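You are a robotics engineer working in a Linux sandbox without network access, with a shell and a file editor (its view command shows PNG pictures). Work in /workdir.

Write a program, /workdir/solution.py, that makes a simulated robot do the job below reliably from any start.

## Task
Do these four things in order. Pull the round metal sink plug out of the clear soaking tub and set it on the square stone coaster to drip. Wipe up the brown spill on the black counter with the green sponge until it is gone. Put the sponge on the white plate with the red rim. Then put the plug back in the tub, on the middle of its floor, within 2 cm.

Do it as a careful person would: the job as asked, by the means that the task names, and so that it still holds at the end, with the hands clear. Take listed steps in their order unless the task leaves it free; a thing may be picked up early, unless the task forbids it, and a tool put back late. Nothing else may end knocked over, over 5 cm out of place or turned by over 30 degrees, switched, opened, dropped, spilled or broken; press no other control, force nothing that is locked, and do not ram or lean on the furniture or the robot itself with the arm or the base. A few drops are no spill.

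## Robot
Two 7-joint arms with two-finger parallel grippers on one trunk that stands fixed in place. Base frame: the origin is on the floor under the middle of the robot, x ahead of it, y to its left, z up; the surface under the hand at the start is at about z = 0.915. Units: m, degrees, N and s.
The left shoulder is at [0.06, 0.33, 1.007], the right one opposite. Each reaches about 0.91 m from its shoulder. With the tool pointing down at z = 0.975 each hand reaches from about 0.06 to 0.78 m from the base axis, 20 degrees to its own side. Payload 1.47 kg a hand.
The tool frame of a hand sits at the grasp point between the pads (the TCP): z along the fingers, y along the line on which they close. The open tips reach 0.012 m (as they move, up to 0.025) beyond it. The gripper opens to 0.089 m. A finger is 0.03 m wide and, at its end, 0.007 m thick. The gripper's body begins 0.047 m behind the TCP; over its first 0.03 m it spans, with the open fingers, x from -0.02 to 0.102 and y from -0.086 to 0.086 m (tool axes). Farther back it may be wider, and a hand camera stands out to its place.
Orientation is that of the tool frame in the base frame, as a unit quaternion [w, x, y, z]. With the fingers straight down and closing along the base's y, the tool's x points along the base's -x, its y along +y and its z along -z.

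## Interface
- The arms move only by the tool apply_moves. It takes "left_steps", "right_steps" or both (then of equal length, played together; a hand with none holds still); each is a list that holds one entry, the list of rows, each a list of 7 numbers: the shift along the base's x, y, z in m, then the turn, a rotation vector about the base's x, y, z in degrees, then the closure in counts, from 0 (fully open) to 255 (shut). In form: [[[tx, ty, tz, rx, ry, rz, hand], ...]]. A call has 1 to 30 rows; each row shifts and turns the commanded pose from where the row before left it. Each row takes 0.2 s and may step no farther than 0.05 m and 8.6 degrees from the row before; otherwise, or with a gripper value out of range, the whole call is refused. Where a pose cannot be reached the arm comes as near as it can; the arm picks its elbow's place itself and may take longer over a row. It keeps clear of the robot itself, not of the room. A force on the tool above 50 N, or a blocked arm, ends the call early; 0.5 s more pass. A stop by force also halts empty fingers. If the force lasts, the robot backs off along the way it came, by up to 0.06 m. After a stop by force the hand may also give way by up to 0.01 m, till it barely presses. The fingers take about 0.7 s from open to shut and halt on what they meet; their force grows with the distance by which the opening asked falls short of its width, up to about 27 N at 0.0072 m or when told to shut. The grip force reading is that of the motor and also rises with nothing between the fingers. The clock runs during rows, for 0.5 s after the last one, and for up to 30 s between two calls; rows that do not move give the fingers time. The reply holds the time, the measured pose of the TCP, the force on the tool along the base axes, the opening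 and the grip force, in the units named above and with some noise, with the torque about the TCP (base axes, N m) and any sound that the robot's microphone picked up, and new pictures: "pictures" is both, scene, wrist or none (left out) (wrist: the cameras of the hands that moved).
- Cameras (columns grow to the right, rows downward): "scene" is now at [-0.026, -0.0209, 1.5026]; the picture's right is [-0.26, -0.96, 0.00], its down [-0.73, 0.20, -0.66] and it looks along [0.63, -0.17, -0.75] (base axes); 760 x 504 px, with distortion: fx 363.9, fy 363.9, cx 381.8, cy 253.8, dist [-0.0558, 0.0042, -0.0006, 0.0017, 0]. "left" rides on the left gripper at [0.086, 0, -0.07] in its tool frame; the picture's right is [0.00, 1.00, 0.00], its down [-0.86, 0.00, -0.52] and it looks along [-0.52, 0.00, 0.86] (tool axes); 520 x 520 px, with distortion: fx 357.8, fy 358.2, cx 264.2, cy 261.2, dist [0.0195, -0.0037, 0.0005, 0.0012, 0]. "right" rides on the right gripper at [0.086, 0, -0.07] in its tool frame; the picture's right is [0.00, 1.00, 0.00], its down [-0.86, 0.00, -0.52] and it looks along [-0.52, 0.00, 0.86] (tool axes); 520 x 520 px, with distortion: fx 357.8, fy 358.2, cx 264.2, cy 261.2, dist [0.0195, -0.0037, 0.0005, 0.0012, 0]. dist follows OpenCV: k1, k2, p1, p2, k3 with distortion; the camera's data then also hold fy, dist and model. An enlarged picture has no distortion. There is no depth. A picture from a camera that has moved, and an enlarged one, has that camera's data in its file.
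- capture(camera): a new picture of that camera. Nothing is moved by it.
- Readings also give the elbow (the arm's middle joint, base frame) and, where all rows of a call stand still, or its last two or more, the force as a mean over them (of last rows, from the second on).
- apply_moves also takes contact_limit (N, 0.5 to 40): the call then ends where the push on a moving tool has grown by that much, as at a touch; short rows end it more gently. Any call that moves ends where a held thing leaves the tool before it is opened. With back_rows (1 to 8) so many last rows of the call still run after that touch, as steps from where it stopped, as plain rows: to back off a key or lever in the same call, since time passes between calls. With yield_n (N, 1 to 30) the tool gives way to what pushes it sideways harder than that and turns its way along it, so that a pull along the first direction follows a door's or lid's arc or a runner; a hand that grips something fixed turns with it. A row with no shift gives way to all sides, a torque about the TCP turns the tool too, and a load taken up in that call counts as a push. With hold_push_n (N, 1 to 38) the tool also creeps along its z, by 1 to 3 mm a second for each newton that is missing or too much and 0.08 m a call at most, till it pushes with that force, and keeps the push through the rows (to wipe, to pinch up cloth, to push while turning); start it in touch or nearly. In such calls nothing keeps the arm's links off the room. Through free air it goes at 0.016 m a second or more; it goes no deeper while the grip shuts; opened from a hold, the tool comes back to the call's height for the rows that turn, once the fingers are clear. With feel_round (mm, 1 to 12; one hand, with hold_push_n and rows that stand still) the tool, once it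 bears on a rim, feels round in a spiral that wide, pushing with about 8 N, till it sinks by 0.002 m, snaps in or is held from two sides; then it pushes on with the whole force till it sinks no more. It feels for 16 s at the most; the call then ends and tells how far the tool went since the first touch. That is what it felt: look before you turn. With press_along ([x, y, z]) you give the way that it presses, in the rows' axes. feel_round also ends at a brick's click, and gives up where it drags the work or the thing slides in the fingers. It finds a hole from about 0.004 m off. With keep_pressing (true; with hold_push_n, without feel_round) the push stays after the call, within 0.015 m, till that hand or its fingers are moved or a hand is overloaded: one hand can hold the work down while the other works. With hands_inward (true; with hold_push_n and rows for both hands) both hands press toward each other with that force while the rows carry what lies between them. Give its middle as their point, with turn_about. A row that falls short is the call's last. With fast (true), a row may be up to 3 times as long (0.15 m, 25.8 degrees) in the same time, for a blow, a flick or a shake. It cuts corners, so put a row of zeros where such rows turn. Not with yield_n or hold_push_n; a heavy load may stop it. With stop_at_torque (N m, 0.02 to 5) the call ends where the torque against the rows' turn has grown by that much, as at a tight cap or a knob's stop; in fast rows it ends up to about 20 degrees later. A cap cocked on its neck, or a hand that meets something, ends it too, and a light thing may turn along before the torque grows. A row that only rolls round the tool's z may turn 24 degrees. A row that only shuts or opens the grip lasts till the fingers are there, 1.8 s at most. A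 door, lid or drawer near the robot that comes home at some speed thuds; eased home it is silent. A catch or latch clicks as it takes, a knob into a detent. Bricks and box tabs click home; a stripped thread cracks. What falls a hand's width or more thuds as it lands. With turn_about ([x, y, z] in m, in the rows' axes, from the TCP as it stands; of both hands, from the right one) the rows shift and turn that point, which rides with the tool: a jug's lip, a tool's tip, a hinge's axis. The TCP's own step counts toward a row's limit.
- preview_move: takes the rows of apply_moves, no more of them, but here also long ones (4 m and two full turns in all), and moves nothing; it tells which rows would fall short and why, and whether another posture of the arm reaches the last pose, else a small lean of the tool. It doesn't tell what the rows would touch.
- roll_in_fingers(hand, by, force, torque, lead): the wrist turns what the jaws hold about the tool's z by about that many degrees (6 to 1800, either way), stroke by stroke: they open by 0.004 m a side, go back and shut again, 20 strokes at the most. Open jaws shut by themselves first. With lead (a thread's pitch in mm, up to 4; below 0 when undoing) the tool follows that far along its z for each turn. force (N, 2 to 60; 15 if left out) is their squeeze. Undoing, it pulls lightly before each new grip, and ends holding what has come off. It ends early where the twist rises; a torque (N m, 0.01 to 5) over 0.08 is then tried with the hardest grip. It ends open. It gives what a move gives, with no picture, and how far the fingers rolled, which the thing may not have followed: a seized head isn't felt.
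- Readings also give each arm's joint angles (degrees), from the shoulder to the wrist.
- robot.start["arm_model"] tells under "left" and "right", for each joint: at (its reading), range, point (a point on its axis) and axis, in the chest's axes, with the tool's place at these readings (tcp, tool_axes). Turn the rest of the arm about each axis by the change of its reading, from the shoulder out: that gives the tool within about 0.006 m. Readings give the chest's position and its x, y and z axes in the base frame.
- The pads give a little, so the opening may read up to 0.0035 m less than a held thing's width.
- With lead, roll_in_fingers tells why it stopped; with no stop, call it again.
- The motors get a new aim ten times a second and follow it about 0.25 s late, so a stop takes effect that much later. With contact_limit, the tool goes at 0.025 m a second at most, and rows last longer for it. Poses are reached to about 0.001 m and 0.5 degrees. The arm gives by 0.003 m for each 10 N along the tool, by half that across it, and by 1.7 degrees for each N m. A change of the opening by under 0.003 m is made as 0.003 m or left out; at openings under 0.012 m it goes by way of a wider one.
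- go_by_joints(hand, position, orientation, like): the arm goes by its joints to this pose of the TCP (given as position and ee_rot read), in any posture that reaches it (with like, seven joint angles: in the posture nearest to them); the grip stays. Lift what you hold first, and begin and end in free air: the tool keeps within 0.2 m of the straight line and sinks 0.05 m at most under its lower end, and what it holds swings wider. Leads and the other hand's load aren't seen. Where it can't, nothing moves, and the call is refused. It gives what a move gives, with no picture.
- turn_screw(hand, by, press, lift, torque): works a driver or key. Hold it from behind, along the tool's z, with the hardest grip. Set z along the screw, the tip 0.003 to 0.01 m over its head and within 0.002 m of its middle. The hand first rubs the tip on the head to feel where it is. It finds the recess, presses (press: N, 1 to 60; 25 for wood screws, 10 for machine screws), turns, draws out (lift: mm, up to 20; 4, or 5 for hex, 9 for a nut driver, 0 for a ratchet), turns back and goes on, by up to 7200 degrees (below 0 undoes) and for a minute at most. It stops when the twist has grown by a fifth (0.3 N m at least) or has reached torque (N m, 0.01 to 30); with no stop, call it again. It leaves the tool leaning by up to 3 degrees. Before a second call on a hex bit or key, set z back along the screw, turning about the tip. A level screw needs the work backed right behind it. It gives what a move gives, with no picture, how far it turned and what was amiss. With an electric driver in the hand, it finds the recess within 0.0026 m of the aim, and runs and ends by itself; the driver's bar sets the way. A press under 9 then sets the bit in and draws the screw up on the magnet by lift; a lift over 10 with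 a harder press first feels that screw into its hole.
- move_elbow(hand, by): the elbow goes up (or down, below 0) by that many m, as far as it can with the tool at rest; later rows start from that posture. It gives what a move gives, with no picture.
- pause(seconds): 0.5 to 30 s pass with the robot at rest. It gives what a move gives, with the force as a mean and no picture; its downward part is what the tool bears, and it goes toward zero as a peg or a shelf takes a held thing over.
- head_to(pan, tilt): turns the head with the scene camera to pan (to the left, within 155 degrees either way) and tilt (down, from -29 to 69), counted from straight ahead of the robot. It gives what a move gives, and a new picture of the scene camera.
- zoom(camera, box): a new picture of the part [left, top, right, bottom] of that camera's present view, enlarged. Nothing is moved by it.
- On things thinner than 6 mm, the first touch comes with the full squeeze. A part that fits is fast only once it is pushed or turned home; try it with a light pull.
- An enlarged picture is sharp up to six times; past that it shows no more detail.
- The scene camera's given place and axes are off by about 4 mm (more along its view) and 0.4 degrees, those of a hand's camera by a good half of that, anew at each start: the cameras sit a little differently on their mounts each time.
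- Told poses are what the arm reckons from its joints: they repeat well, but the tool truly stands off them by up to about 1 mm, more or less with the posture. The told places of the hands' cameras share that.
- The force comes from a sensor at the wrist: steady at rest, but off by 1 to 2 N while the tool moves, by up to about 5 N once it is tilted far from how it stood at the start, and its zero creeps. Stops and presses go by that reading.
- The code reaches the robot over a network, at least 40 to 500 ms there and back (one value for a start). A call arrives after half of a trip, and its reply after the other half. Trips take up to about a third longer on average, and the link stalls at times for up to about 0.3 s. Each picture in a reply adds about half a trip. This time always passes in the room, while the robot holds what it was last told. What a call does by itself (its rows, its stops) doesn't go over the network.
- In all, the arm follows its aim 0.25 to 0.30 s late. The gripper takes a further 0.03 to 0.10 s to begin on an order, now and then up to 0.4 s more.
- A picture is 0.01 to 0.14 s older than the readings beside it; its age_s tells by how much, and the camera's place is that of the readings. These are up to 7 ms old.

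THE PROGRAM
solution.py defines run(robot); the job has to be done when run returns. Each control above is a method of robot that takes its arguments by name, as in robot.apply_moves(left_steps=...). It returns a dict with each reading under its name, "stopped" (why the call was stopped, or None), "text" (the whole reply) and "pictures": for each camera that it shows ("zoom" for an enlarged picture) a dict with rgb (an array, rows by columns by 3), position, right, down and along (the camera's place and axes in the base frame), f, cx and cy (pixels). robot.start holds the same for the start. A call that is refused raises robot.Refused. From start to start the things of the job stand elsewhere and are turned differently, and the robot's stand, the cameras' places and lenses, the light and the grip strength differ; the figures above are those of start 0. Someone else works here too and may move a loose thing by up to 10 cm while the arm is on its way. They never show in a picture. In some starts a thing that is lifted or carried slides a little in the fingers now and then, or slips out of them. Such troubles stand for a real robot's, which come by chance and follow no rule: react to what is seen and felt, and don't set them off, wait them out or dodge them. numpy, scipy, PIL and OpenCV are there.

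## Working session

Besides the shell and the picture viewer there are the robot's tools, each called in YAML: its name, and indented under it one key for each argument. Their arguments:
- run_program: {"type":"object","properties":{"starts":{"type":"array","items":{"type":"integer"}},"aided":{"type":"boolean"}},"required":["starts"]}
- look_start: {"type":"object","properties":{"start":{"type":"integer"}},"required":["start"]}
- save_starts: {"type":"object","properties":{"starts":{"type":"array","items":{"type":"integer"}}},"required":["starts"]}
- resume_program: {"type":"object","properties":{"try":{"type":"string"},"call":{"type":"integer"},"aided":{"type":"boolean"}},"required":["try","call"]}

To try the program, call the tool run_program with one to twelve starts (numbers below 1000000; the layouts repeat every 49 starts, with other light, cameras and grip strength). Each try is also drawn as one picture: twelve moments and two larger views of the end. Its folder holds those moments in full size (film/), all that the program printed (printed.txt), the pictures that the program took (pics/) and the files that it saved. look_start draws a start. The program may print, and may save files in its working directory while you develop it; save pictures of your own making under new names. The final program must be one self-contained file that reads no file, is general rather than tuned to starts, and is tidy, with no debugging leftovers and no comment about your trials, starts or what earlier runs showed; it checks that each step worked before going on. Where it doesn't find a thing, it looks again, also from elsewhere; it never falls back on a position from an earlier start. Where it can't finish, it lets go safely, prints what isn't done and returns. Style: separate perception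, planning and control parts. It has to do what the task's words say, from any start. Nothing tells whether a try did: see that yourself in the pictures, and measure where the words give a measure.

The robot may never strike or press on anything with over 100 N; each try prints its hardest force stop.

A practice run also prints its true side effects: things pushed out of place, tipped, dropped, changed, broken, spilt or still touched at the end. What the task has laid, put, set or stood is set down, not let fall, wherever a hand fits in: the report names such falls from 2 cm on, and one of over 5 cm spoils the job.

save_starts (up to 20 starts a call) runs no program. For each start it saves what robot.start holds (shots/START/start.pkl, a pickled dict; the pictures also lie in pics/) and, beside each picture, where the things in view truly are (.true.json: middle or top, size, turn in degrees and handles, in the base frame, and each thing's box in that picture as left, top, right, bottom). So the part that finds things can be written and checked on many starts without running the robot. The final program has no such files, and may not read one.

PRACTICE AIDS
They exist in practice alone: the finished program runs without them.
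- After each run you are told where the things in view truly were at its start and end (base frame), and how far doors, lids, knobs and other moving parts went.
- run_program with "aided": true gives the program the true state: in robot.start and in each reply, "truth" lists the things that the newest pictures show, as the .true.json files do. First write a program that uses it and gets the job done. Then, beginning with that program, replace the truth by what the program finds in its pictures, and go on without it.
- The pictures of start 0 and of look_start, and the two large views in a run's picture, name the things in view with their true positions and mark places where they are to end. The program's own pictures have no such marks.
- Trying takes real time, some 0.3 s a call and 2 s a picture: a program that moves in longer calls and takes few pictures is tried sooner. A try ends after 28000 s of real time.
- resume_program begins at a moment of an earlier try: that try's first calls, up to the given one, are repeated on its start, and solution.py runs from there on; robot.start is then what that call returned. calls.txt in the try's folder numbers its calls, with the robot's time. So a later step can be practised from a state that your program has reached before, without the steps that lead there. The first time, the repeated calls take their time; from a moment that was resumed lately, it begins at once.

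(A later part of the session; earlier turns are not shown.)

View /workdir/dev/m1.png

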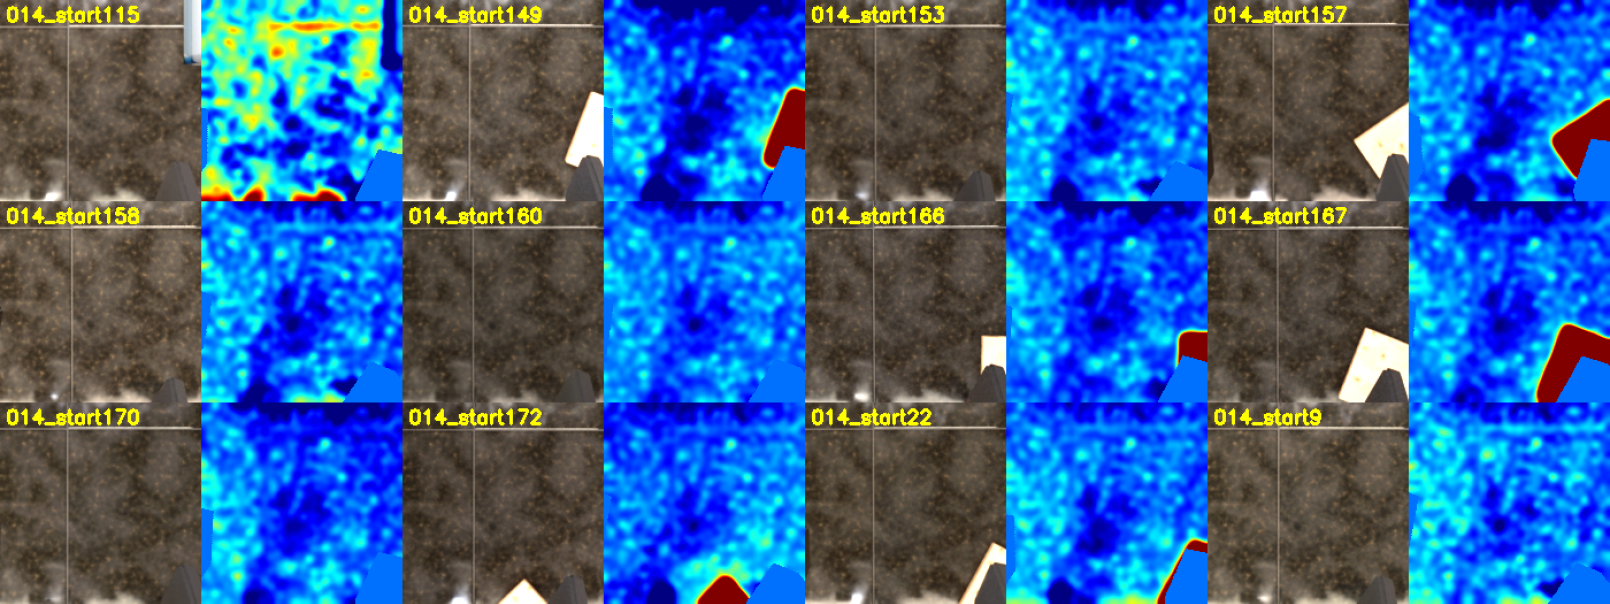

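```bash
cd /workdir; cat dev/build.sh; wc -l src/*.py; cat src/p0_head.py; cat src/p1_perc.py
```

```text
#!/bin/bash
cd /workdir; cat src/p[0-9]_*.py > dev/prog.py
if [ "$1" = dev ]; then cat dev/prog.py dev/wrap.py > solution.py; fi
if [ "$1" = inject ]; then cat dev/prog.py dev/wrap.py dev/inject.py > solution.py; echo "_SALT = $2; _P = dict($3)" >> solution.py; fi
if [ "$1" = final ]; then cp dev/prog.py solution.py; fi
   50 src/p0_head.py
  459 src/p1_perc.py
  258 src/p2_plan.py
  613 src/p3_ctrl.py
 1380 total
"""Plug onto the coaster, wipe up the spill, sponge onto the plate, plug back into the tub.

Perception: pictures are flattened onto horizontal planes and matched with shape models.
Planning:   hand poses within reach, low carrying routes, wiping strokes that spare the neighbours.
Control:    guarded moves, and the four steps, each checked and repeated where it did not work.
"""
from collections import namedtuple
from dataclasses import dataclass, field, replace
from itertools import chain

import cv2
import numpy as np
from scipy import ndimage, sparse
from scipy.sparse.csgraph import dijkstra
from scipy.spatial.transform import Rotation

COUNTER_Z = 0.915
WORK_LOW, WORK_HIGH = (0.10, -0.62), (0.98, 0.52)
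COUNTER_BLACK = np.array([44.0, 38.5, 32.5])    # red, green and blue, without a colour cast
TRACE = 0.01    # less than this share of a puddle's brown does not show

# Sizes of the things (m); heights count from the thing's own foot.
PLUG_RADIUS, PLUG_HEIGHT, KNOB_RADIUS, KNOB_HEIGHT = 0.034, 0.027, 0.0105, 0.021
TUB_SIZE, TUB_HEIGHT, TUB_FLOOR = (0.140, 0.110), 0.060, 0.004
COASTER_SIZE, COASTER_HEIGHT = (0.096, 0.096), 0.009
SPONGE_SIZE, SPONGE_HEIGHT = (0.096, 0.060), 0.030
PLATE_RADIUS, PLATE_HEIGHT, PLATE_FLOOR = 0.095, 0.020, 0.006


def unit(degrees):
    return np.array([np.cos(np.radians(degrees)), np.sin(np.radians(degrees))])


def turned(points, degrees):
    c, s = unit(degrees)
    return np.asarray(points, float) @ np.array([[c, s], [-s, c]])


def bearing(vector):
    return np.degrees(np.arctan2(vector[1], vector[0]))


def distance(a, b):
    return float(np.linalg.norm(np.asarray(a)[:2] - np.asarray(b)[:2]))


def ramp(value, zero, one):
    return np.clip((value - zero) / (one - zero), 0.0, 1.0)


# ======================================================================================
# Perception
# ======================================================================================

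class Chart:
    """A raster over the counter: rows run along x, columns along y."""

    def __init__(self, low, high, cell):
        self.low, self.cell = np.array(low, float), cell
        axes = [np.arange(a, b + cell / 2, cell) for a, b in zip(low, high)]
        self.xy = np.stack(np.meshgrid(*axes, indexing="ij"), axis=-1)
        self.shape = self.xy.shape[:2]

    @classmethod
    def around(cls, centre, half, cell):
        half = np.ceil(half / cell) * cell
        return cls(np.asarray(centre) - half, np.asarray(centre) + half, cell)

    def index(self, xy):
        cells = np.round((np.asarray(xy) - self.low) / self.cell).astype(int)
        cells = np.clip(cells, 0, np.array(self.shape) - 1)
        return cells[..., 0], cells[..., 1]

    def marked(self, points):
        mask = np.zeros(self.shape, bool)
        mask[self.index(points)] = True
        return mask

    def gap_to(self, mask):
        """Distance from each cell to the nearest cell of the mask."""
        if not mask.any():
            return np.full(self.shape, np.inf)
        return ndimage.distance_transform_edt(~mask) * self.cell


class View:
    """One picture, from `offset` beside its told place; `blockers` are convex point sets that hide things."""

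    def __init__(self, picture, blockers=(), offset=0.0):
        self.picture, self.blockers = picture, blockers
        self.position = np.asarray(picture["position"], float) + offset
        self.camera = {**picture, "position": self.position}
        self.rgb = np.asarray(picture["rgb"], np.float32)
        self.clear = np.ones(self.rgb.shape[:2], np.float32)
        for points in blockers:
            pixels = project(self.camera, points, distort=False)
            pixels = np.clip(pixels[np.isfinite(pixels).all(axis=1)], -2e4, 2e4)
            if len(pixels) > 2:
                cv2.fillConvexPoly(self.clear, cv2.convexHull(pixels.astype(np.int32)), 0.0)

    def flatten(self, chart, z):
        """The picture as it falls on the level plane at z, and which cells it shows."""
        points = np.dstack([chart.xy, np.full(chart.shape, z)])
        pixels = np.nan_to_num(project(self.camera, points), nan=-9.0).astype(np.float32)
        middle = points[chart.shape[0] // 2, chart.shape[1] // 2]
        pixels_per_cell = chart.cell * self.camera["f"] / np.linalg.norm(middle - self.position)
        rgb = cv2.GaussianBlur(self.rgb, (0, 0), max(0.5, 0.35 * pixels_per_cell))
        flat = cv2.remap(rgb, pixels, None, cv2.INTER_LINEAR, borderMode=cv2.BORDER_REPLICATE)
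        return flat, cv2.remap(self.clear, pixels, None, cv2.INTER_LINEAR) > 0.99

    def shows(self, thing):
        chart = Chart.around(thing.xy, MODELS[thing.name].radius, 0.005)
        return self.flatten(chart, thing.foot)[1][thing.gap(chart.xy) < 0].mean() > 0.8


def project(camera, points, distort=True):
    """Pixels of base-frame points; NaN for those behind the camera."""
    offset = np.asarray(points, float) - np.asarray(camera["position"])
    depth = offset @ np.asarray(camera["along"])
    depth = np.where(depth > 0.005, depth, np.nan)
    x = offset @ np.asarray(camera["right"]) / depth
    y = offset @ np.asarray(camera["down"]) / depth
    if distort and camera.get("dist") is not None:
        k1, k2, p1, p2, k3 = camera["dist"]
        r2 = x * x + y * y
        gain = np.where(r2 < 3.0, 1 + k1 * r2 + k2 * r2 ** 2 + k3 * r2 ** 3, np.nan)
        x, y = (x * gain + 2 * p1 * x * y + p2 * (r2 + 2 * x * x),
                y * gain + 2 * p2 * x * y + p1 * (r2 + 2 * y * y))
    return np.stack([camera["f"] * x + camera["cx"],
                     camera.get("fy", camera["f"]) * y + camera["cy"]], axis=-1)


# ---- Colours: each gives 0..1 for how well a cell fits ----

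def white_balance(view):
    """Gains for red, green and blue that take out a camera's cast, judged by the darker half of the counter."""
    rgb, seen = view.flatten(Chart((0.25, -0.35), (0.80, 0.45), 0.005), COUNTER_Z)
    if seen.sum() < 1000:
        return np.ones(3)
    colours = rgb[seen][np.argsort(rgb[seen].sum(axis=-1))]
    cast = np.log(colours[len(colours) // 10:len(colours) // 2].mean(axis=0) / COUNTER_BLACK)
    return np.exp(-0.85 * np.clip(cast - cast.mean(), -0.2, 0.2))


def warmth(rgb):
    """Saturation toward red, and hue from red (0) to yellow (1)."""
    r, g, b = np.moveaxis(rgb, -1, 0)
    return (r - b) / (r + 1), (g - b) / np.maximum(r - b, 1)


def green(rgb):
    r, g, b = np.moveaxis(rgb, -1, 0)
    return ramp((g - np.maximum(r, b)) / (g + 1), 0.05, 0.14) * ramp(g, 28, 45)


def red(rgb):
    saturation, hue = warmth(rgb)
    return ramp(saturation, 0.15, 0.30) * ramp(hue, 0.36, 0.24) * ramp(rgb[..., 0], 55, 80)


def white(rgb):
    return ramp(rgb.min(axis=-1), 90, 130) * ramp(warmth(rgb)[0], 0.42, 0.33)


def tan(rgb):
    saturation, hue = warmth(rgb)
    washed_out = 0.15 * ramp(rgb[..., 0], 195, 235)
    return (ramp(saturation + washed_out, 0.19, 0.27) * ramp(saturation, 0.60, 0.50) * ramp(saturation, 0.04, 0.10)
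            * ramp(hue, 0.28, 0.38) * ramp(rgb[..., 0], 100, 140))


def brown(rgb):
    saturation, hue = warmth(rgb)
    return (ramp(saturation, 0.12, 0.24) * ramp(hue, 0.25, 0.35) * ramp(hue, 0.95, 0.80)
            * ramp(rgb[..., 0] - rgb[..., 2], 25, 45))


def blue(rgb):
    r, g, b = np.moveaxis(rgb, -1, 0)
    return ramp((b - r) / (b + 15), 0.02, 0.25) * ramp(b - g, -2, 6)


def coloured(rgb):
    return np.maximum(green(rgb), ramp(warmth(rgb)[0], 0.25, 0.40) * ramp(rgb[..., 0], 70, 100))


def unlike_steel(rgb):
    return np.maximum(coloured(rgb), ramp(rgb.max(axis=-1), 95, 70) * ramp(rgb[..., 2] - rgb[..., 0], 8, 0))


def unlike_water(rgb):
    return np.maximum(coloured(rgb), ramp(rgb[..., 0], 150, 190) * ramp(rgb[..., 2] - rgb[..., 0], 15, 0))


def tint(rgb, sample):
    """Colour apart from the counter's black and the lamps' glare, as they are in the sampled cells.

    A length of 1 is the most that the bare counter shows.
    """
    colours = rgb[sample] if sample.any() else rgb.reshape(-1, 3)
    level = colours.max(axis=-1)
    black = np.median(colours[level <= np.percentile(level, 40)], axis=0)
    shiny = (level > 100) & (np.ptp(colours, axis=-1) < 0.3 * level)
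    glare = np.median(colours[shiny], axis=0) - 0.99 * black if shiny.mean() > 0.02 else np.ones(3)
    glare /= np.linalg.norm(glare)
    shine = ((rgb - black) @ glare)[..., None]
    return (rgb - black - shine * glare) / (7.5 + 0.0375 * np.abs(shine))


def wet(rgb, valid):
    """The valid cells that are brown, even if glare makes them pale."""
    r, _, b = np.moveaxis(tint(rgb, valid), -1, 0)
    return valid & ((brown(rgb) > 0.5) | ((r - b > 0.8) & (rgb.min(axis=-1) > 100)))


def edge_field(rgb):
    """Edge direction as a doubled angle, so that dark-on-light and light-on-dark count alike."""
    level = cv2.GaussianBlur(np.log(rgb + 25), (0, 0), 0.8)
    dx, dy = np.gradient(level, axis=(0, 1))
    xx, yy, xy = (dx * dx).sum(-1), (dy * dy).sum(-1), (dx * dy).sum(-1)
    strength = xx + yy + 0.05 ** 2
    return (xx - yy) / strength, 2 * xy / strength


# ---- Shapes, as signed distances (negative inside) ----

def disc(radius):
    return lambda p: np.linalg.norm(p, axis=-1) - radius


def box(size, corner=0.0):
    def signed(p):
        q = np.abs(p) - (np.asarray(size) / 2 - corner)
        return np.linalg.norm(np.maximum(q, 0), axis=-1) + np.minimum(q.max(axis=-1), 0) - corner
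    return signed


Edge = namedtuple("Edge", "weight shape height")
Tint = namedtuple("Tint", "weight shape heights colour inner outer")  # colour within a band of the shape
Model = namedtuple("Model", "outline height radius symmetry least features")
Least = namedtuple("Least", "expected elsewhere")  # the score that counts as a sighting

MODELS = {
    "plug": Model(disc(PLUG_RADIUS), PLUG_HEIGHT, 0.04, 0, Least(0.41, 0.47), [
        Edge(0.35, disc(PLUG_RADIUS), 0.003),
        Edge(0.30, disc(0.0273), 0.0055),
        Edge(0.35, disc(KNOB_RADIUS), 0.019),
        Tint(-0.35, disc(0.027), (0.0055,), unlike_steel, -0.014, -0.002)]),
    "tub": Model(box(TUB_SIZE, 0.01), TUB_HEIGHT, 0.10, 180, Least(0.42, 0.47), [
        Edge(0.20, box((0.138, 0.108), 0.016), 0.059),
        Edge(0.30, box((0.134, 0.104), 0.004), 0.023),
        Edge(0.30, box((0.136, 0.106), 0.004), 0.0),
        Tint(0.25, box((0.134, 0.104)), (0.023,), blue, -0.02, -0.002),
        Tint(-0.25, box((0.134, 0.104)), (0.0, 0.023), blue, 0.003, 0.012),
        Tint(-0.30, box((0.134, 0.104)), (0.023,), unlike_water, -0.06, -0.002)]),
    "coaster": Model(box(COASTER_SIZE), COASTER_HEIGHT, 0.09, 90, Least(0.50, 0.67), [
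        Edge(0.50, box(COASTER_SIZE), COASTER_HEIGHT),
        Tint(0.50, box(COASTER_SIZE), (COASTER_HEIGHT,), tan, -0.012, -0.002),
        Tint(-0.50, box(COASTER_SIZE), (0.0, COASTER_HEIGHT), tan, 0.003, 0.013)]),
    "sponge": Model(box(SPONGE_SIZE, 0.005), SPONGE_HEIGHT, 0.08, 180, Least(0.45, 0.51), [
        Tint(0.50, box(SPONGE_SIZE, 0.005), (0.006, 0.028), green, -0.05, 0.0),
        Tint(0.50, box(SPONGE_SIZE, 0.005), (0.006, 0.028), green, -0.007, 0.0),
        Tint(-1.0, box(SPONGE_SIZE, 0.005), (0.006, 0.028), green, 0.002, 0.011)]),
    "plate": Model(disc(PLATE_RADIUS), PLATE_HEIGHT, 0.11, 0, Least(0.45, 0.50), [
        Edge(0.30, disc(PLATE_RADIUS), 0.019),
        Tint(0.40, disc(0.085), (0.017,), red, -0.003, 0.003),
        Tint(0.30, disc(0.070), (0.012,), white, -0.008, 0.003),
        Tint(-0.40, disc(0.070), (0.012,), red, -0.008, 0.003)]),
}


@dataclass
class Thing:
    name: str
    xy: np.ndarray
    yaw: float          # of the long side
    foot: float         # z of what it stands on
    score: float = 0.0
    doubt: float = 0.0  # how far from here it may be while it is lost

    def gap(self, points):
        """Distance of points from its outline, negative inside."""
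        return MODELS[self.name].outline(turned(np.asarray(points) - self.xy, -self.yaw))


def feature_layers(view, chart, feature, foot):
    """What a view holds for one feature: its evidence layers, and where they are valid."""
    if isinstance(feature, Edge):
        rgb, seen = view.flatten(chart, foot + feature.height)
        seen = ndimage.binary_erosion(seen, iterations=2)
        return [layer * seen for layer in edge_field(rgb)], seen
    flats = [view.flatten(chart, foot + height) for height in feature.heights]
    seen = np.all([seen for _, seen in flats], axis=0)
    return [np.min([feature.colour(rgb) for rgb, _ in flats], axis=0) * seen], seen


def feature_kernels(feature, radius, yaw, cell):
    """The kernels to go with a feature's layers, and the feature's own weighting of cells."""
    signed = feature.shape(turned(Chart.around((0, 0), radius, cell).xy, -yaw))
    if isinstance(feature, Tint):
        cover = ramp(signed - feature.inner, -cell / 2, cell / 2) * ramp(feature.outer - signed, -cell / 2, cell / 2)
        cover /= cover.sum()
        return [cover], cover
    cover = ramp(np.abs(signed), cell, 0)
    cover /= cover.sum()
    dx, dy = np.gradient(signed)
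    normal = 2 * np.arctan2(dy, dx)
    return [cover * np.cos(normal), cover * np.sin(normal)], cover


def correlate(layer, kernel):
    return cv2.filter2D(layer.astype(np.float32), -1, kernel.astype(np.float32), borderType=cv2.BORDER_CONSTANT)


def best_match(view, name, foot, low, high, cell, yaws):
    model = MODELS[name]
    chart = Chart(np.asarray(low) - model.radius, np.asarray(high) + model.radius, cell)
    outside = ((chart.xy < low) | (chart.xy > high)).any(axis=-1)
    evidence = [feature_layers(view, chart, feature, foot) for feature in model.features]
    best = None
    for yaw in yaws:
        score = np.zeros(chart.shape)
        for feature, (layers, seen) in zip(model.features, evidence):
            kernels, cover = feature_kernels(feature, model.radius, yaw, cell)
            fit = sum(correlate(layer, kernel) for layer, kernel in zip(layers, kernels))
            score += feature.weight * fit / np.maximum(correlate(seen, cover), 0.55)
        score[outside] = -1
        peak = np.unravel_index(score.argmax(), chart.shape)
        if best is None or score[peak] > best.score:
            best = Thing(name, chart.xy[peak], yaw, foot, float(score[peak]))
    return best


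def match(view, name, foot, low, high):
    """The best fit within a rectangle, first rough and then fine."""
    symmetry = MODELS[name].symmetry
    cell = 0.0015 if name == "plug" else 0.003
    rough = best_match(view, name, foot, low, high, cell, np.arange(0, max(symmetry, 1), 7.5))
    yaws = rough.yaw + np.arange(-6, 6.1, 1.5) if symmetry else [0.0]
    fine = best_match(view, name, foot, rough.xy - 0.008, rough.xy + 0.008, cell / 2, yaws)
    return replace(fine, score=max(fine.score, rough.score))


def find(view, name, near=None, within=0.13, foot=COUNTER_Z):
    """The thing as the view shows it, near a place or anywhere on the counter, or None."""
    least = MODELS[name].least
    if near is None:
        windows = [(WORK_LOW, WORK_HIGH, least.elsewhere)]
    else:
        windows = [(near - within, near + within, least.elsewhere), (near - 0.012, near + 0.012, least.expected)]
    for low, high, enough in windows:
        thing = match(view, name, foot, low, high)
        if thing.score >= enough:
            return thing
    return None


def find_moved(view, last):
    """The thing at a new place, if the view fits that clearly better than its last place; else None."""
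    if not view.shows(last):
        return None
    yaws = last.yaw + np.array([-5.0, 0.0, 5.0])
    stayed = best_match(view, last.name, last.foot, last.xy - 0.009, last.xy + 0.009, 0.0015, yaws)
    thing = find(view, last.name, last.xy, foot=last.foot)
    return thing if thing and thing.score > stayed.score + 0.1 else None


def depth_error(view, thing):
    """How much farther along its view than told the camera must be for the thing to look its size."""
    def fit(depth):
        trial = View(view.picture, view.blockers, depth * np.asarray(view.picture["along"]))
        return best_match(trial, thing.name, thing.foot, thing.xy - 0.008, thing.xy + 0.008, 0.0012, [thing.yaw]).score

    return max(np.linspace(-0.018, 0.018, 13), key=fit)


def regions(mask):
    labels, count = ndimage.label(mask)
    return [labels == k for k in range(1, count + 1)]


def covered_by(view, chart, things, margin):
    """Cells of the counter that the things stand on or hide from this view."""
    covered = np.zeros(chart.shape, bool)
    for thing in things:
        top = thing.foot + MODELS[thing.name].height
        for z in np.linspace(COUNTER_Z, top, 6):
            share = (z - COUNTER_Z) / (view.position[2] - COUNTER_Z)
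            covered |= thing.gap(chart.xy + share * (view.position[:2] - chart.xy)) < margin
    return covered


@dataclass
class Patch:
    """A brown patch; `evenness` is the share of it that has its usual colour."""
    points: np.ndarray
    saturation: float
    evenness: float

    @property
    def middle(self):
        return self.points.mean(axis=0)

    def is_puddle(self):
        """Seen clear of glare, a puddle is a deep brown, and too flat to have light and shade."""
        return 0.48 < self.saturation < 0.82 and self.evenness > 0.65


def find_patches(view, chart, things):
    """Brown patches of a puddle's size, the deepest in colour first."""
    rgb, seen = view.flatten(chart, COUNTER_Z)
    mask = wet(rgb, seen & ~covered_by(view, chart, things, 0.008))
    mask = ndimage.binary_fill_holes(ndimage.binary_closing(mask))
    patches = []
    for region in regions(ndimage.binary_opening(mask, iterations=max(1, round(0.003 / chart.cell)))):
        points = chart.xy[region]
        if 0.001 < len(points) * chart.cell ** 2 < 0.02 and np.ptp(points, axis=0).max() < 0.2:
            usual = np.median(rgb[region], axis=0)
            alike = np.abs(rgb[region] - usual).max(axis=-1) < 0.15 * usual[0]
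            patches.append(Patch(points, warmth(usual)[0], alike.mean()))
    return sorted(patches, key=lambda patch: -patch.saturation)


def browner(rgb, other, valid):
    """By what share of a puddle's tint one picture is browner than another, exposure and shadows aside."""
    if valid.sum() < 200:
        return np.zeros(valid.shape)
    rgb, other = (cv2.GaussianBlur(picture, (0, 0), 1.5) for picture in (rgb, other))
    terms = np.dstack([other, other[..., 1] ** 2 / 255, np.ones(valid.shape)])
    alike = valid
    for _ in range(4):
        change = rgb - terms @ np.linalg.lstsq(terms[alike], rgb[alike], rcond=None)[0]
        size = np.linalg.norm(change, axis=-1)
        alike = valid & (size <= 2.5 * np.median(size[valid]))
    excess = change[..., 0] - change[..., 2] - 0.7 * np.abs(change[..., 1])
    plain = ndimage.binary_opening(valid & (excess > max(2.0, 3 * np.median(size[valid]))))
    return plain * np.minimum(excess / 100, 1.0)


@dataclass
class Terrain:
    """The counter: how far each cell lies inside its edge, and where unnamed things stand."""
    chart: Chart
    inside: np.ndarray
    clutter: np.ndarray


def map_terrain(view, things, spill):
    chart = Chart(WORK_LOW, WORK_HIGH, 0.005)
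    rgb, seen = view.flatten(chart, COUNTER_Z)
    known = covered_by(view, chart, things, 0.012) | (chart.gap_to(chart.marked(spill)) < 0.02)
    near = np.linalg.norm(chart.xy - np.mean([thing.xy for thing in things], axis=0), axis=-1) < 0.3
    plain = np.linalg.norm(tint(rgb, seen & near & ~known), axis=-1) < 1
    bare = max(regions(ndimage.binary_opening(plain & seen, iterations=2)), key=np.sum)
    counter = np.zeros(chart.shape, np.uint8)
    cv2.fillConvexPoly(counter, cv2.convexHull(np.argwhere(bare)[:, ::-1].astype(np.int32)), 1)
    inside = chart.gap_to(counter == 0)
    clutter = ~(plain | known) & seen & (inside > 0.03)
    clutter = ndimage.binary_opening(ndimage.binary_closing(clutter), iterations=2)
    for region in regions(clutter):
        clutter[region] = region.sum() * chart.cell ** 2 > 0.0025
    return Terrain(chart, inside, clutter)


class Mess:
    """What may be left of the spill: `dirt` falls where the sponge rubs and rises where brown is seen."""

    def __init__(self, spill):
        self.middle = spill.mean(axis=0)
        self.chart = Chart.around(self.middle, 0.20, 0.002)
        self.puddles = self.visible = self.chart.marked(spill)
        self.dirt = self.spread(self.puddles, 0.022)
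        self.last = None
        self.rounds = 0

    def area(self, cells):
        return cells.sum() * self.chart.cell ** 2

    def spread(self, cells, margin):
        """The cells, and less so those that the sponge may push liquid onto."""
        gap = self.chart.gap_to(cells)
        return np.where(gap < 0.004, 1.0, 0.2 * (gap < margin))

    def wiped(self, wipe):
        self.dirt = wipe.left
        self.rounds += 1

    def inspect(self, view, things):
        """Adds puddles, what has been smeared since the last look, and a tenth of what has been taken up."""
        rgb, seen = view.flatten(self.chart, COUNTER_Z)
        near = np.linalg.norm(self.chart.xy - self.middle, axis=-1) < 0.14
        valid = seen & near & ~covered_by(view, self.chart, things, 0.010)
        self.puddles = ndimage.binary_opening(wet(rgb, valid), np.ones((2, 2)))
        self.dirt = np.maximum(self.dirt, self.spread(self.puddles, 0.012))
        if self.last:
            before, both = self.last[0], valid & self.last[1]
            smeared, taken = browner(rgb, before, both), browner(before, rgb, both)
            self.dirt = np.maximum(self.dirt, ndimage.maximum_filter(np.maximum(smeared, 0.1 * taken), 5))
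            if self.rounds:
                self.visible = self.puddles | (smeared > TRACE)
        self.last = rgb, valid

    def room_beside(self, thing):
        """How far the sponge can keep off a thing and still cover all the brown that shows."""
        nearest = thing.gap(self.chart.xy[self.visible]).min(initial=1.0)
        return np.clip(nearest - 0.008, 0.003, 0.014)

    def gone(self):
        return not self.puddles.any() and self.area(self.dirt > TRACE) < 1e-4
```

```bash
cd /workdir; cat src/p2_plan.py
```

```text
# ======================================================================================
# Planning
# ======================================================================================

SIDE = {"left": 1, "right": -1}
SHOULDER = {hand: np.array([0.06, 0.33 * side, 1.007]) for hand, side in SIDE.items()}
WRIST_BACK, WRIST_ASIDE = 0.247, 0.076     # place of the wrist's middle from the TCP
SPAN_LEAST, SPAN_MOST = 0.29, 0.638        # easy range from shoulder to wrist
PLUMB_LEAST, PLUMB_MOST = 0.30, 0.655      # the same over the counter, for plumb fingers
LEAN_MOST = 36.0
FULL_OPENING, FINGER_HALF_WIDTH = 0.0888, 0.015
CLUTTER_HEIGHT = 0.07
CARRY_GAP = 0.024                          # under a load; enough for it to sag in the fingers
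FADE_LENGTH = 0.055                        # rubbing this far leaves a third of a film


@dataclass
class Pose:
    """`facing` is the bearing of the hand's camera side; `lean` (degrees, x and y) tips the fingers from plumb."""
    position: np.ndarray
    facing: float
    lean: np.ndarray = field(default_factory=lambda: np.zeros(2))

    @property
    def axes(self):
        tip = Rotation.from_rotvec([self.lean[1], -self.lean[0], 0], degrees=True)
        return (tip * Rotation.from_euler("xz", [180, self.facing], degrees=True)).as_matrix()

    def to_base(self, points):
        return np.asarray(points) @ self.axes.T + self.position

    def to_tool(self, points):
        return (np.asarray(points) - self.position) @ self.axes

    def backed(self, by):
        return replace(self, position=self.position - by * self.axes[:, 2])

    def raised(self, by):
        return replace(self, position=self.position + [0, 0, by])

    def toward(self, other, share):
        return Pose(self.position + share * (other.position - self.position),
                    self.facing + share * (other.facing - self.facing),
                    self.lean + share * (other.lean - self.lean))


def outward(hand, xy):
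    return bearing(np.asarray(xy)[:2] - SHOULDER[hand][:2])


def nearest_turn(angle, to, period=360.0):
    return to + (angle - to + period / 2) % period - period / 2


def span(hand, pose):
    """Distance from the shoulder to the wrist."""
    along = pose.axes[:, 2]
    arm = pose.position - WRIST_BACK * along - SHOULDER[hand]
    axial = arm @ along
    return np.hypot(axial, np.linalg.norm(arm - axial * along) - WRIST_ASIDE)


def leaned_to_reach(hand, pose):
    """The pose, with the fingers leaning away from the shoulder as far as the reach calls for."""
    step = 0.5 * unit(outward(hand, pose.position))
    while span(hand, pose) > SPAN_MOST and np.linalg.norm(pose.lean) < LEAN_MOST:
        pose = replace(pose, lean=pose.lean + step)
    return pose


def lean_needed(hand, xy, z):
    return float(np.linalg.norm(leaned_to_reach(hand, Pose(np.array([*xy, z]), 0.0)).lean))


def strain(hand, places, z):
    """How awkward it is for a hand to work at all of these places."""
    lean = max(lean_needed(hand, xy, z) for xy in places)
    nearest = min(span(hand, Pose(np.array([*xy, z]), 0.0, lean * unit(outward(hand, xy)))) for xy in places)
    return lean + 400 * max(0.0, SPAN_LEAST - nearest)


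def tip_reach(opening):
    """How far the fingertips stand beyond the TCP."""
    return np.interp(opening, [0.0, 0.02, 0.033, 0.047, 0.061, 0.075, 0.089],
                     [0.0245, 0.025, 0.0246, 0.0232, 0.0204, 0.017, 0.012])


def finger_points(opening):
    """Convex outlines of the two fingers, in tool axes."""
    inner, tip = opening / 2 - 0.002, tip_reach(opening) + 0.002
    profile = [(inner, tip), (inner + 0.013, tip), (inner, -0.05), (inner + 0.05, -0.05), (inner + 0.025, -0.005)]
    return [np.array([(x, side * y, z) for x in (-0.018, 0.018) for y, z in profile]) for side in (-1, 1)]


def prism(xy, low, high):
    return np.array([(*point, z) for point in xy for z in (low, high)])


def plug_grasp(hand, plug, lean):
    """Fingers on both sides of the knob, their tips just clear of the disc."""
    facing = outward(hand, plug.xy)
    pose = Pose(np.array([*plug.xy, plug.foot + KNOB_HEIGHT]), facing, lean * unit(facing))
    cos, sin = unit(lean)
    return pose.backed(tip_reach(0.02) - (KNOB_HEIGHT - 0.0085 - FINGER_HALF_WIDTH * sin) / cos)


def sponge_grasp(hand, sponge):
    """Fingers across the middle of the sponge, the camera rather to the arm's own side; leaning only to reach."""
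    facing = nearest_turn(sponge.yaw, outward(hand, sponge.xy) + 30 * SIDE[hand], 180.0)
    pose = leaned_to_reach(hand, Pose(np.array([*sponge.xy, sponge.foot + 0.032]), facing))
    tips = [(x, y * (opening / 2 + 0.007), tip_reach(opening)) for opening in (0.045, 0.06, 0.075)
            for x in (-FINGER_HALF_WIDTH, FINGER_HALF_WIDTH) for y in (-1, 1)]
    pose = pose.raised(max(0.0, sponge.foot + 0.002 - pose.to_base(tips)[:, 2].min()))
    back = (pose.position[2] - sponge.foot - SPONGE_HEIGHT / 2) * np.radians(pose.lean)
    return replace(pose, position=pose.position - [*back, 0])


@dataclass
class Load:
    """A thing in a hand, in tool axes."""
    name: str
    hand: str
    foot: np.ndarray      # middle of its underside
    hull: np.ndarray
    lean: np.ndarray      # the hand's lean, seen from its facing, that keeps the thing level
    radius: float

    @classmethod
    def taken(cls, hand, thing, pose):
        if thing.name == "plug":
            outline, height, radius = [PLUG_RADIUS * unit(a) for a in range(0, 360, 30)], 0.006, PLUG_RADIUS
        else:
            corners = np.array([(1, 1), (1, -1), (-1, -1), (-1, 1)]) * SPONGE_SIZE / 2
            outline, height, radius = turned(corners, thing.yaw), SPONGE_HEIGHT, np.hypot(*SPONGE_SIZE) / 2
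        hull = prism(thing.xy + outline, thing.foot, thing.foot + height)
        return cls(thing.name, hand, pose.to_tool([*thing.xy, thing.foot]), pose.to_tool(hull),
                   turned(pose.lean, -pose.facing), radius)

    def place(self, pose):
        """Where the thing is with the hand at this pose, and the z of its lowest point."""
        return pose.to_base(self.foot)[:2], pose.to_base(self.hull)[:, 2].min()

    def pose_at(self, xy, z, facing):
        """The hand's pose that brings the thing over xy, with its lowest point at z."""
        pose = Pose(np.array([*xy, z]), facing, turned(self.lean, facing))
        for _ in range(3):
            at, lowest = self.place(pose)
            pose = replace(pose, position=pose.position + [*(xy - at), z - lowest])
            pose = leaned_to_reach(self.hand, pose)
        return pose


def support_z(things, xy):
    """Height of what a thing at xy stands on."""
    floors = {"tub": TUB_FLOOR, "coaster": COASTER_HEIGHT, "plate": PLATE_FLOOR}
    under = [floors[t.name] for t in things if t.name in floors and t.gap(xy) < 0]
    return COUNTER_Z + max(under, default=0.0)


def resampled(path, step):
    path = np.asarray(path, float)
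    along = np.concatenate([[0], np.cumsum(np.linalg.norm(np.diff(path, axis=0), axis=1))])
    marks = np.linspace(0, along[-1], max(2, int(np.ceil(along[-1] / step)) + 1))
    return np.stack([np.interp(marks, along, column) for column in path.T], axis=-1)


def height_map(terrain, things, radius):
    """For each place of a load of this radius, the top of whatever would be under it."""
    top = np.where(terrain.chart.gap_to(terrain.clutter) < radius, COUNTER_Z + CLUTTER_HEIGHT, COUNTER_Z)
    for thing in things:
        near = thing.gap(terrain.chart.xy) < radius + thing.doubt
        top[near] = np.maximum(top[near], thing.foot + MODELS[thing.name].height)
    return top


def plan_route(terrain, things, radius, start, goal):
    """Points (x, y, z of the load's underside) of a low way that avoids tall things and the counter's edge."""
    chart = terrain.chart
    top = height_map(terrain, things, radius + 0.015)
    roomy = ndimage.uniform_filter(top, 7) - COUNTER_Z
    cost = 1 + 60 * (top - COUNTER_Z + roomy) + 8 * ramp(terrain.inside, 0.10, 0.0)
    number = np.arange(cost.size).reshape(chart.shape)
    links = []
    for di, dj in [(0, 1), (1, -1), (1, 0), (1, 1), (1, 2), (1, -2), (2, 1), (2, -1)]:
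        here = number[:-2, 2:-2].ravel()
        there = here + di * chart.shape[1] + dj
        links.append((np.hypot(di, dj) * (cost.flat[here] + cost.flat[there]), here, there))
    weights, heres, theres = map(np.concatenate, zip(*links))
    graph = sparse.csr_matrix((weights, (heres, theres)), shape=(cost.size, cost.size))
    before = dijkstra(graph, False, number[chart.index(goal)], True)[1]
    path, node = [start], before[number[chart.index(start)]]
    while node >= 0:
        path.append(chart.xy.reshape(-1, 2)[node])
        node = before[node]
    path = resampled(path + [goal], 0.005)
    path[1:-1] = ndimage.uniform_filter1d(path, 5, axis=0, mode="nearest")[1:-1]
    z = top[chart.index(path)] + CARRY_GAP
    return np.column_stack([path, ndimage.maximum_filter1d(z, 11, mode="nearest")])


def free_spot(terrain, things, spill, near, hands):
    """The nearest bare place for the sponge where these hands can take it with plumb fingers."""
    chart = terrain.chart
    fit = (height_map(terrain, things, 0.085) <= COUNTER_Z) & (terrain.inside > 0.09)
    fit &= chart.gap_to(chart.marked(spill)) > 0.06
    for hand in hands:
        out = np.linalg.norm(chart.xy - SHOULDER[hand][:2], axis=-1)
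        fit &= (out > PLUMB_LEAST) & (out < PLUMB_MOST)
    places = chart.xy[fit]
    return places[np.linalg.norm(places - near, axis=1).argmin()] if len(places) else None


Wipe = namedtuple("Wipe", "facing path left")


def plan_wipe(chart, dirt, low_blocks, tall_blocks, facings):
    """The zigzag, over all facings, that leaves the least of `dirt`; it skirts what is blocked."""
    local = Chart.around((0, 0), 0.08, chart.cell).xy
    points = chart.xy[dirt >= min(TRACE / 2, dirt.max())]
    best, least = None, np.inf
    for facing in facings:
        sole = box(SPONGE_SIZE)(turned(local, -facing))
        knuckles = box((0.04, 0.11))(turned(local, -facing))
        barred = (correlate(low_blocks | tall_blocks, sole < 0.001) + correlate(tall_blocks, knuckles < 0)) > 0.5
        if barred.all():
            continue
        nearest = ndimage.distance_transform_edt(barred, return_distances=False, return_indices=True)
        path = zigzag(points, facing)
        if chart.gap_to(barred)[chart.index(path[0])] > chart.gap_to(barred)[chart.index(path[-1])]:
            path = path[::-1]
        for _ in range(5):
            path = resampled(path, 0.004)
            cells = chart.index(path)
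            path = np.where(barred[cells][:, None], chart.xy[nearest[0][cells], nearest[1][cells]], path)
        travel = np.zeros(chart.shape)
        np.add.at(travel, chart.index(path[1:]), np.linalg.norm(np.diff(path, axis=0), axis=1))
        left = dirt * np.exp(-correlate(travel, sole < -0.003) / FADE_LENGTH)
        badness = left.sum() + 0.002 * dirt.sum() * abs(facing - facings[0]) / 90
        if badness < least:
            best, least = Wipe(facing, path, left), badness
    return best


def zigzag(points, facing):
    """Overlapping lanes along the sponge's length that cover the points."""
    along, across = turned(points, -facing).T
    low, high = across.min() + 0.008, across.max() - 0.008
    middle = (low + high) / 2
    half = max((high - low) / 2, 0.008)
    path = []
    for k, lane in enumerate(np.linspace(middle - half, middle + half, int(np.ceil(2 * half / 0.022)) + 1)):
        under = along[np.abs(across - lane) < SPONGE_SIZE[1] / 2]
        if len(under):
            ends = [(under.min() - 0.012, lane), (under.max() + 0.012, lane)]
            path += ends[::-1] if k % 2 else ends
    return turned(path, facing)
```

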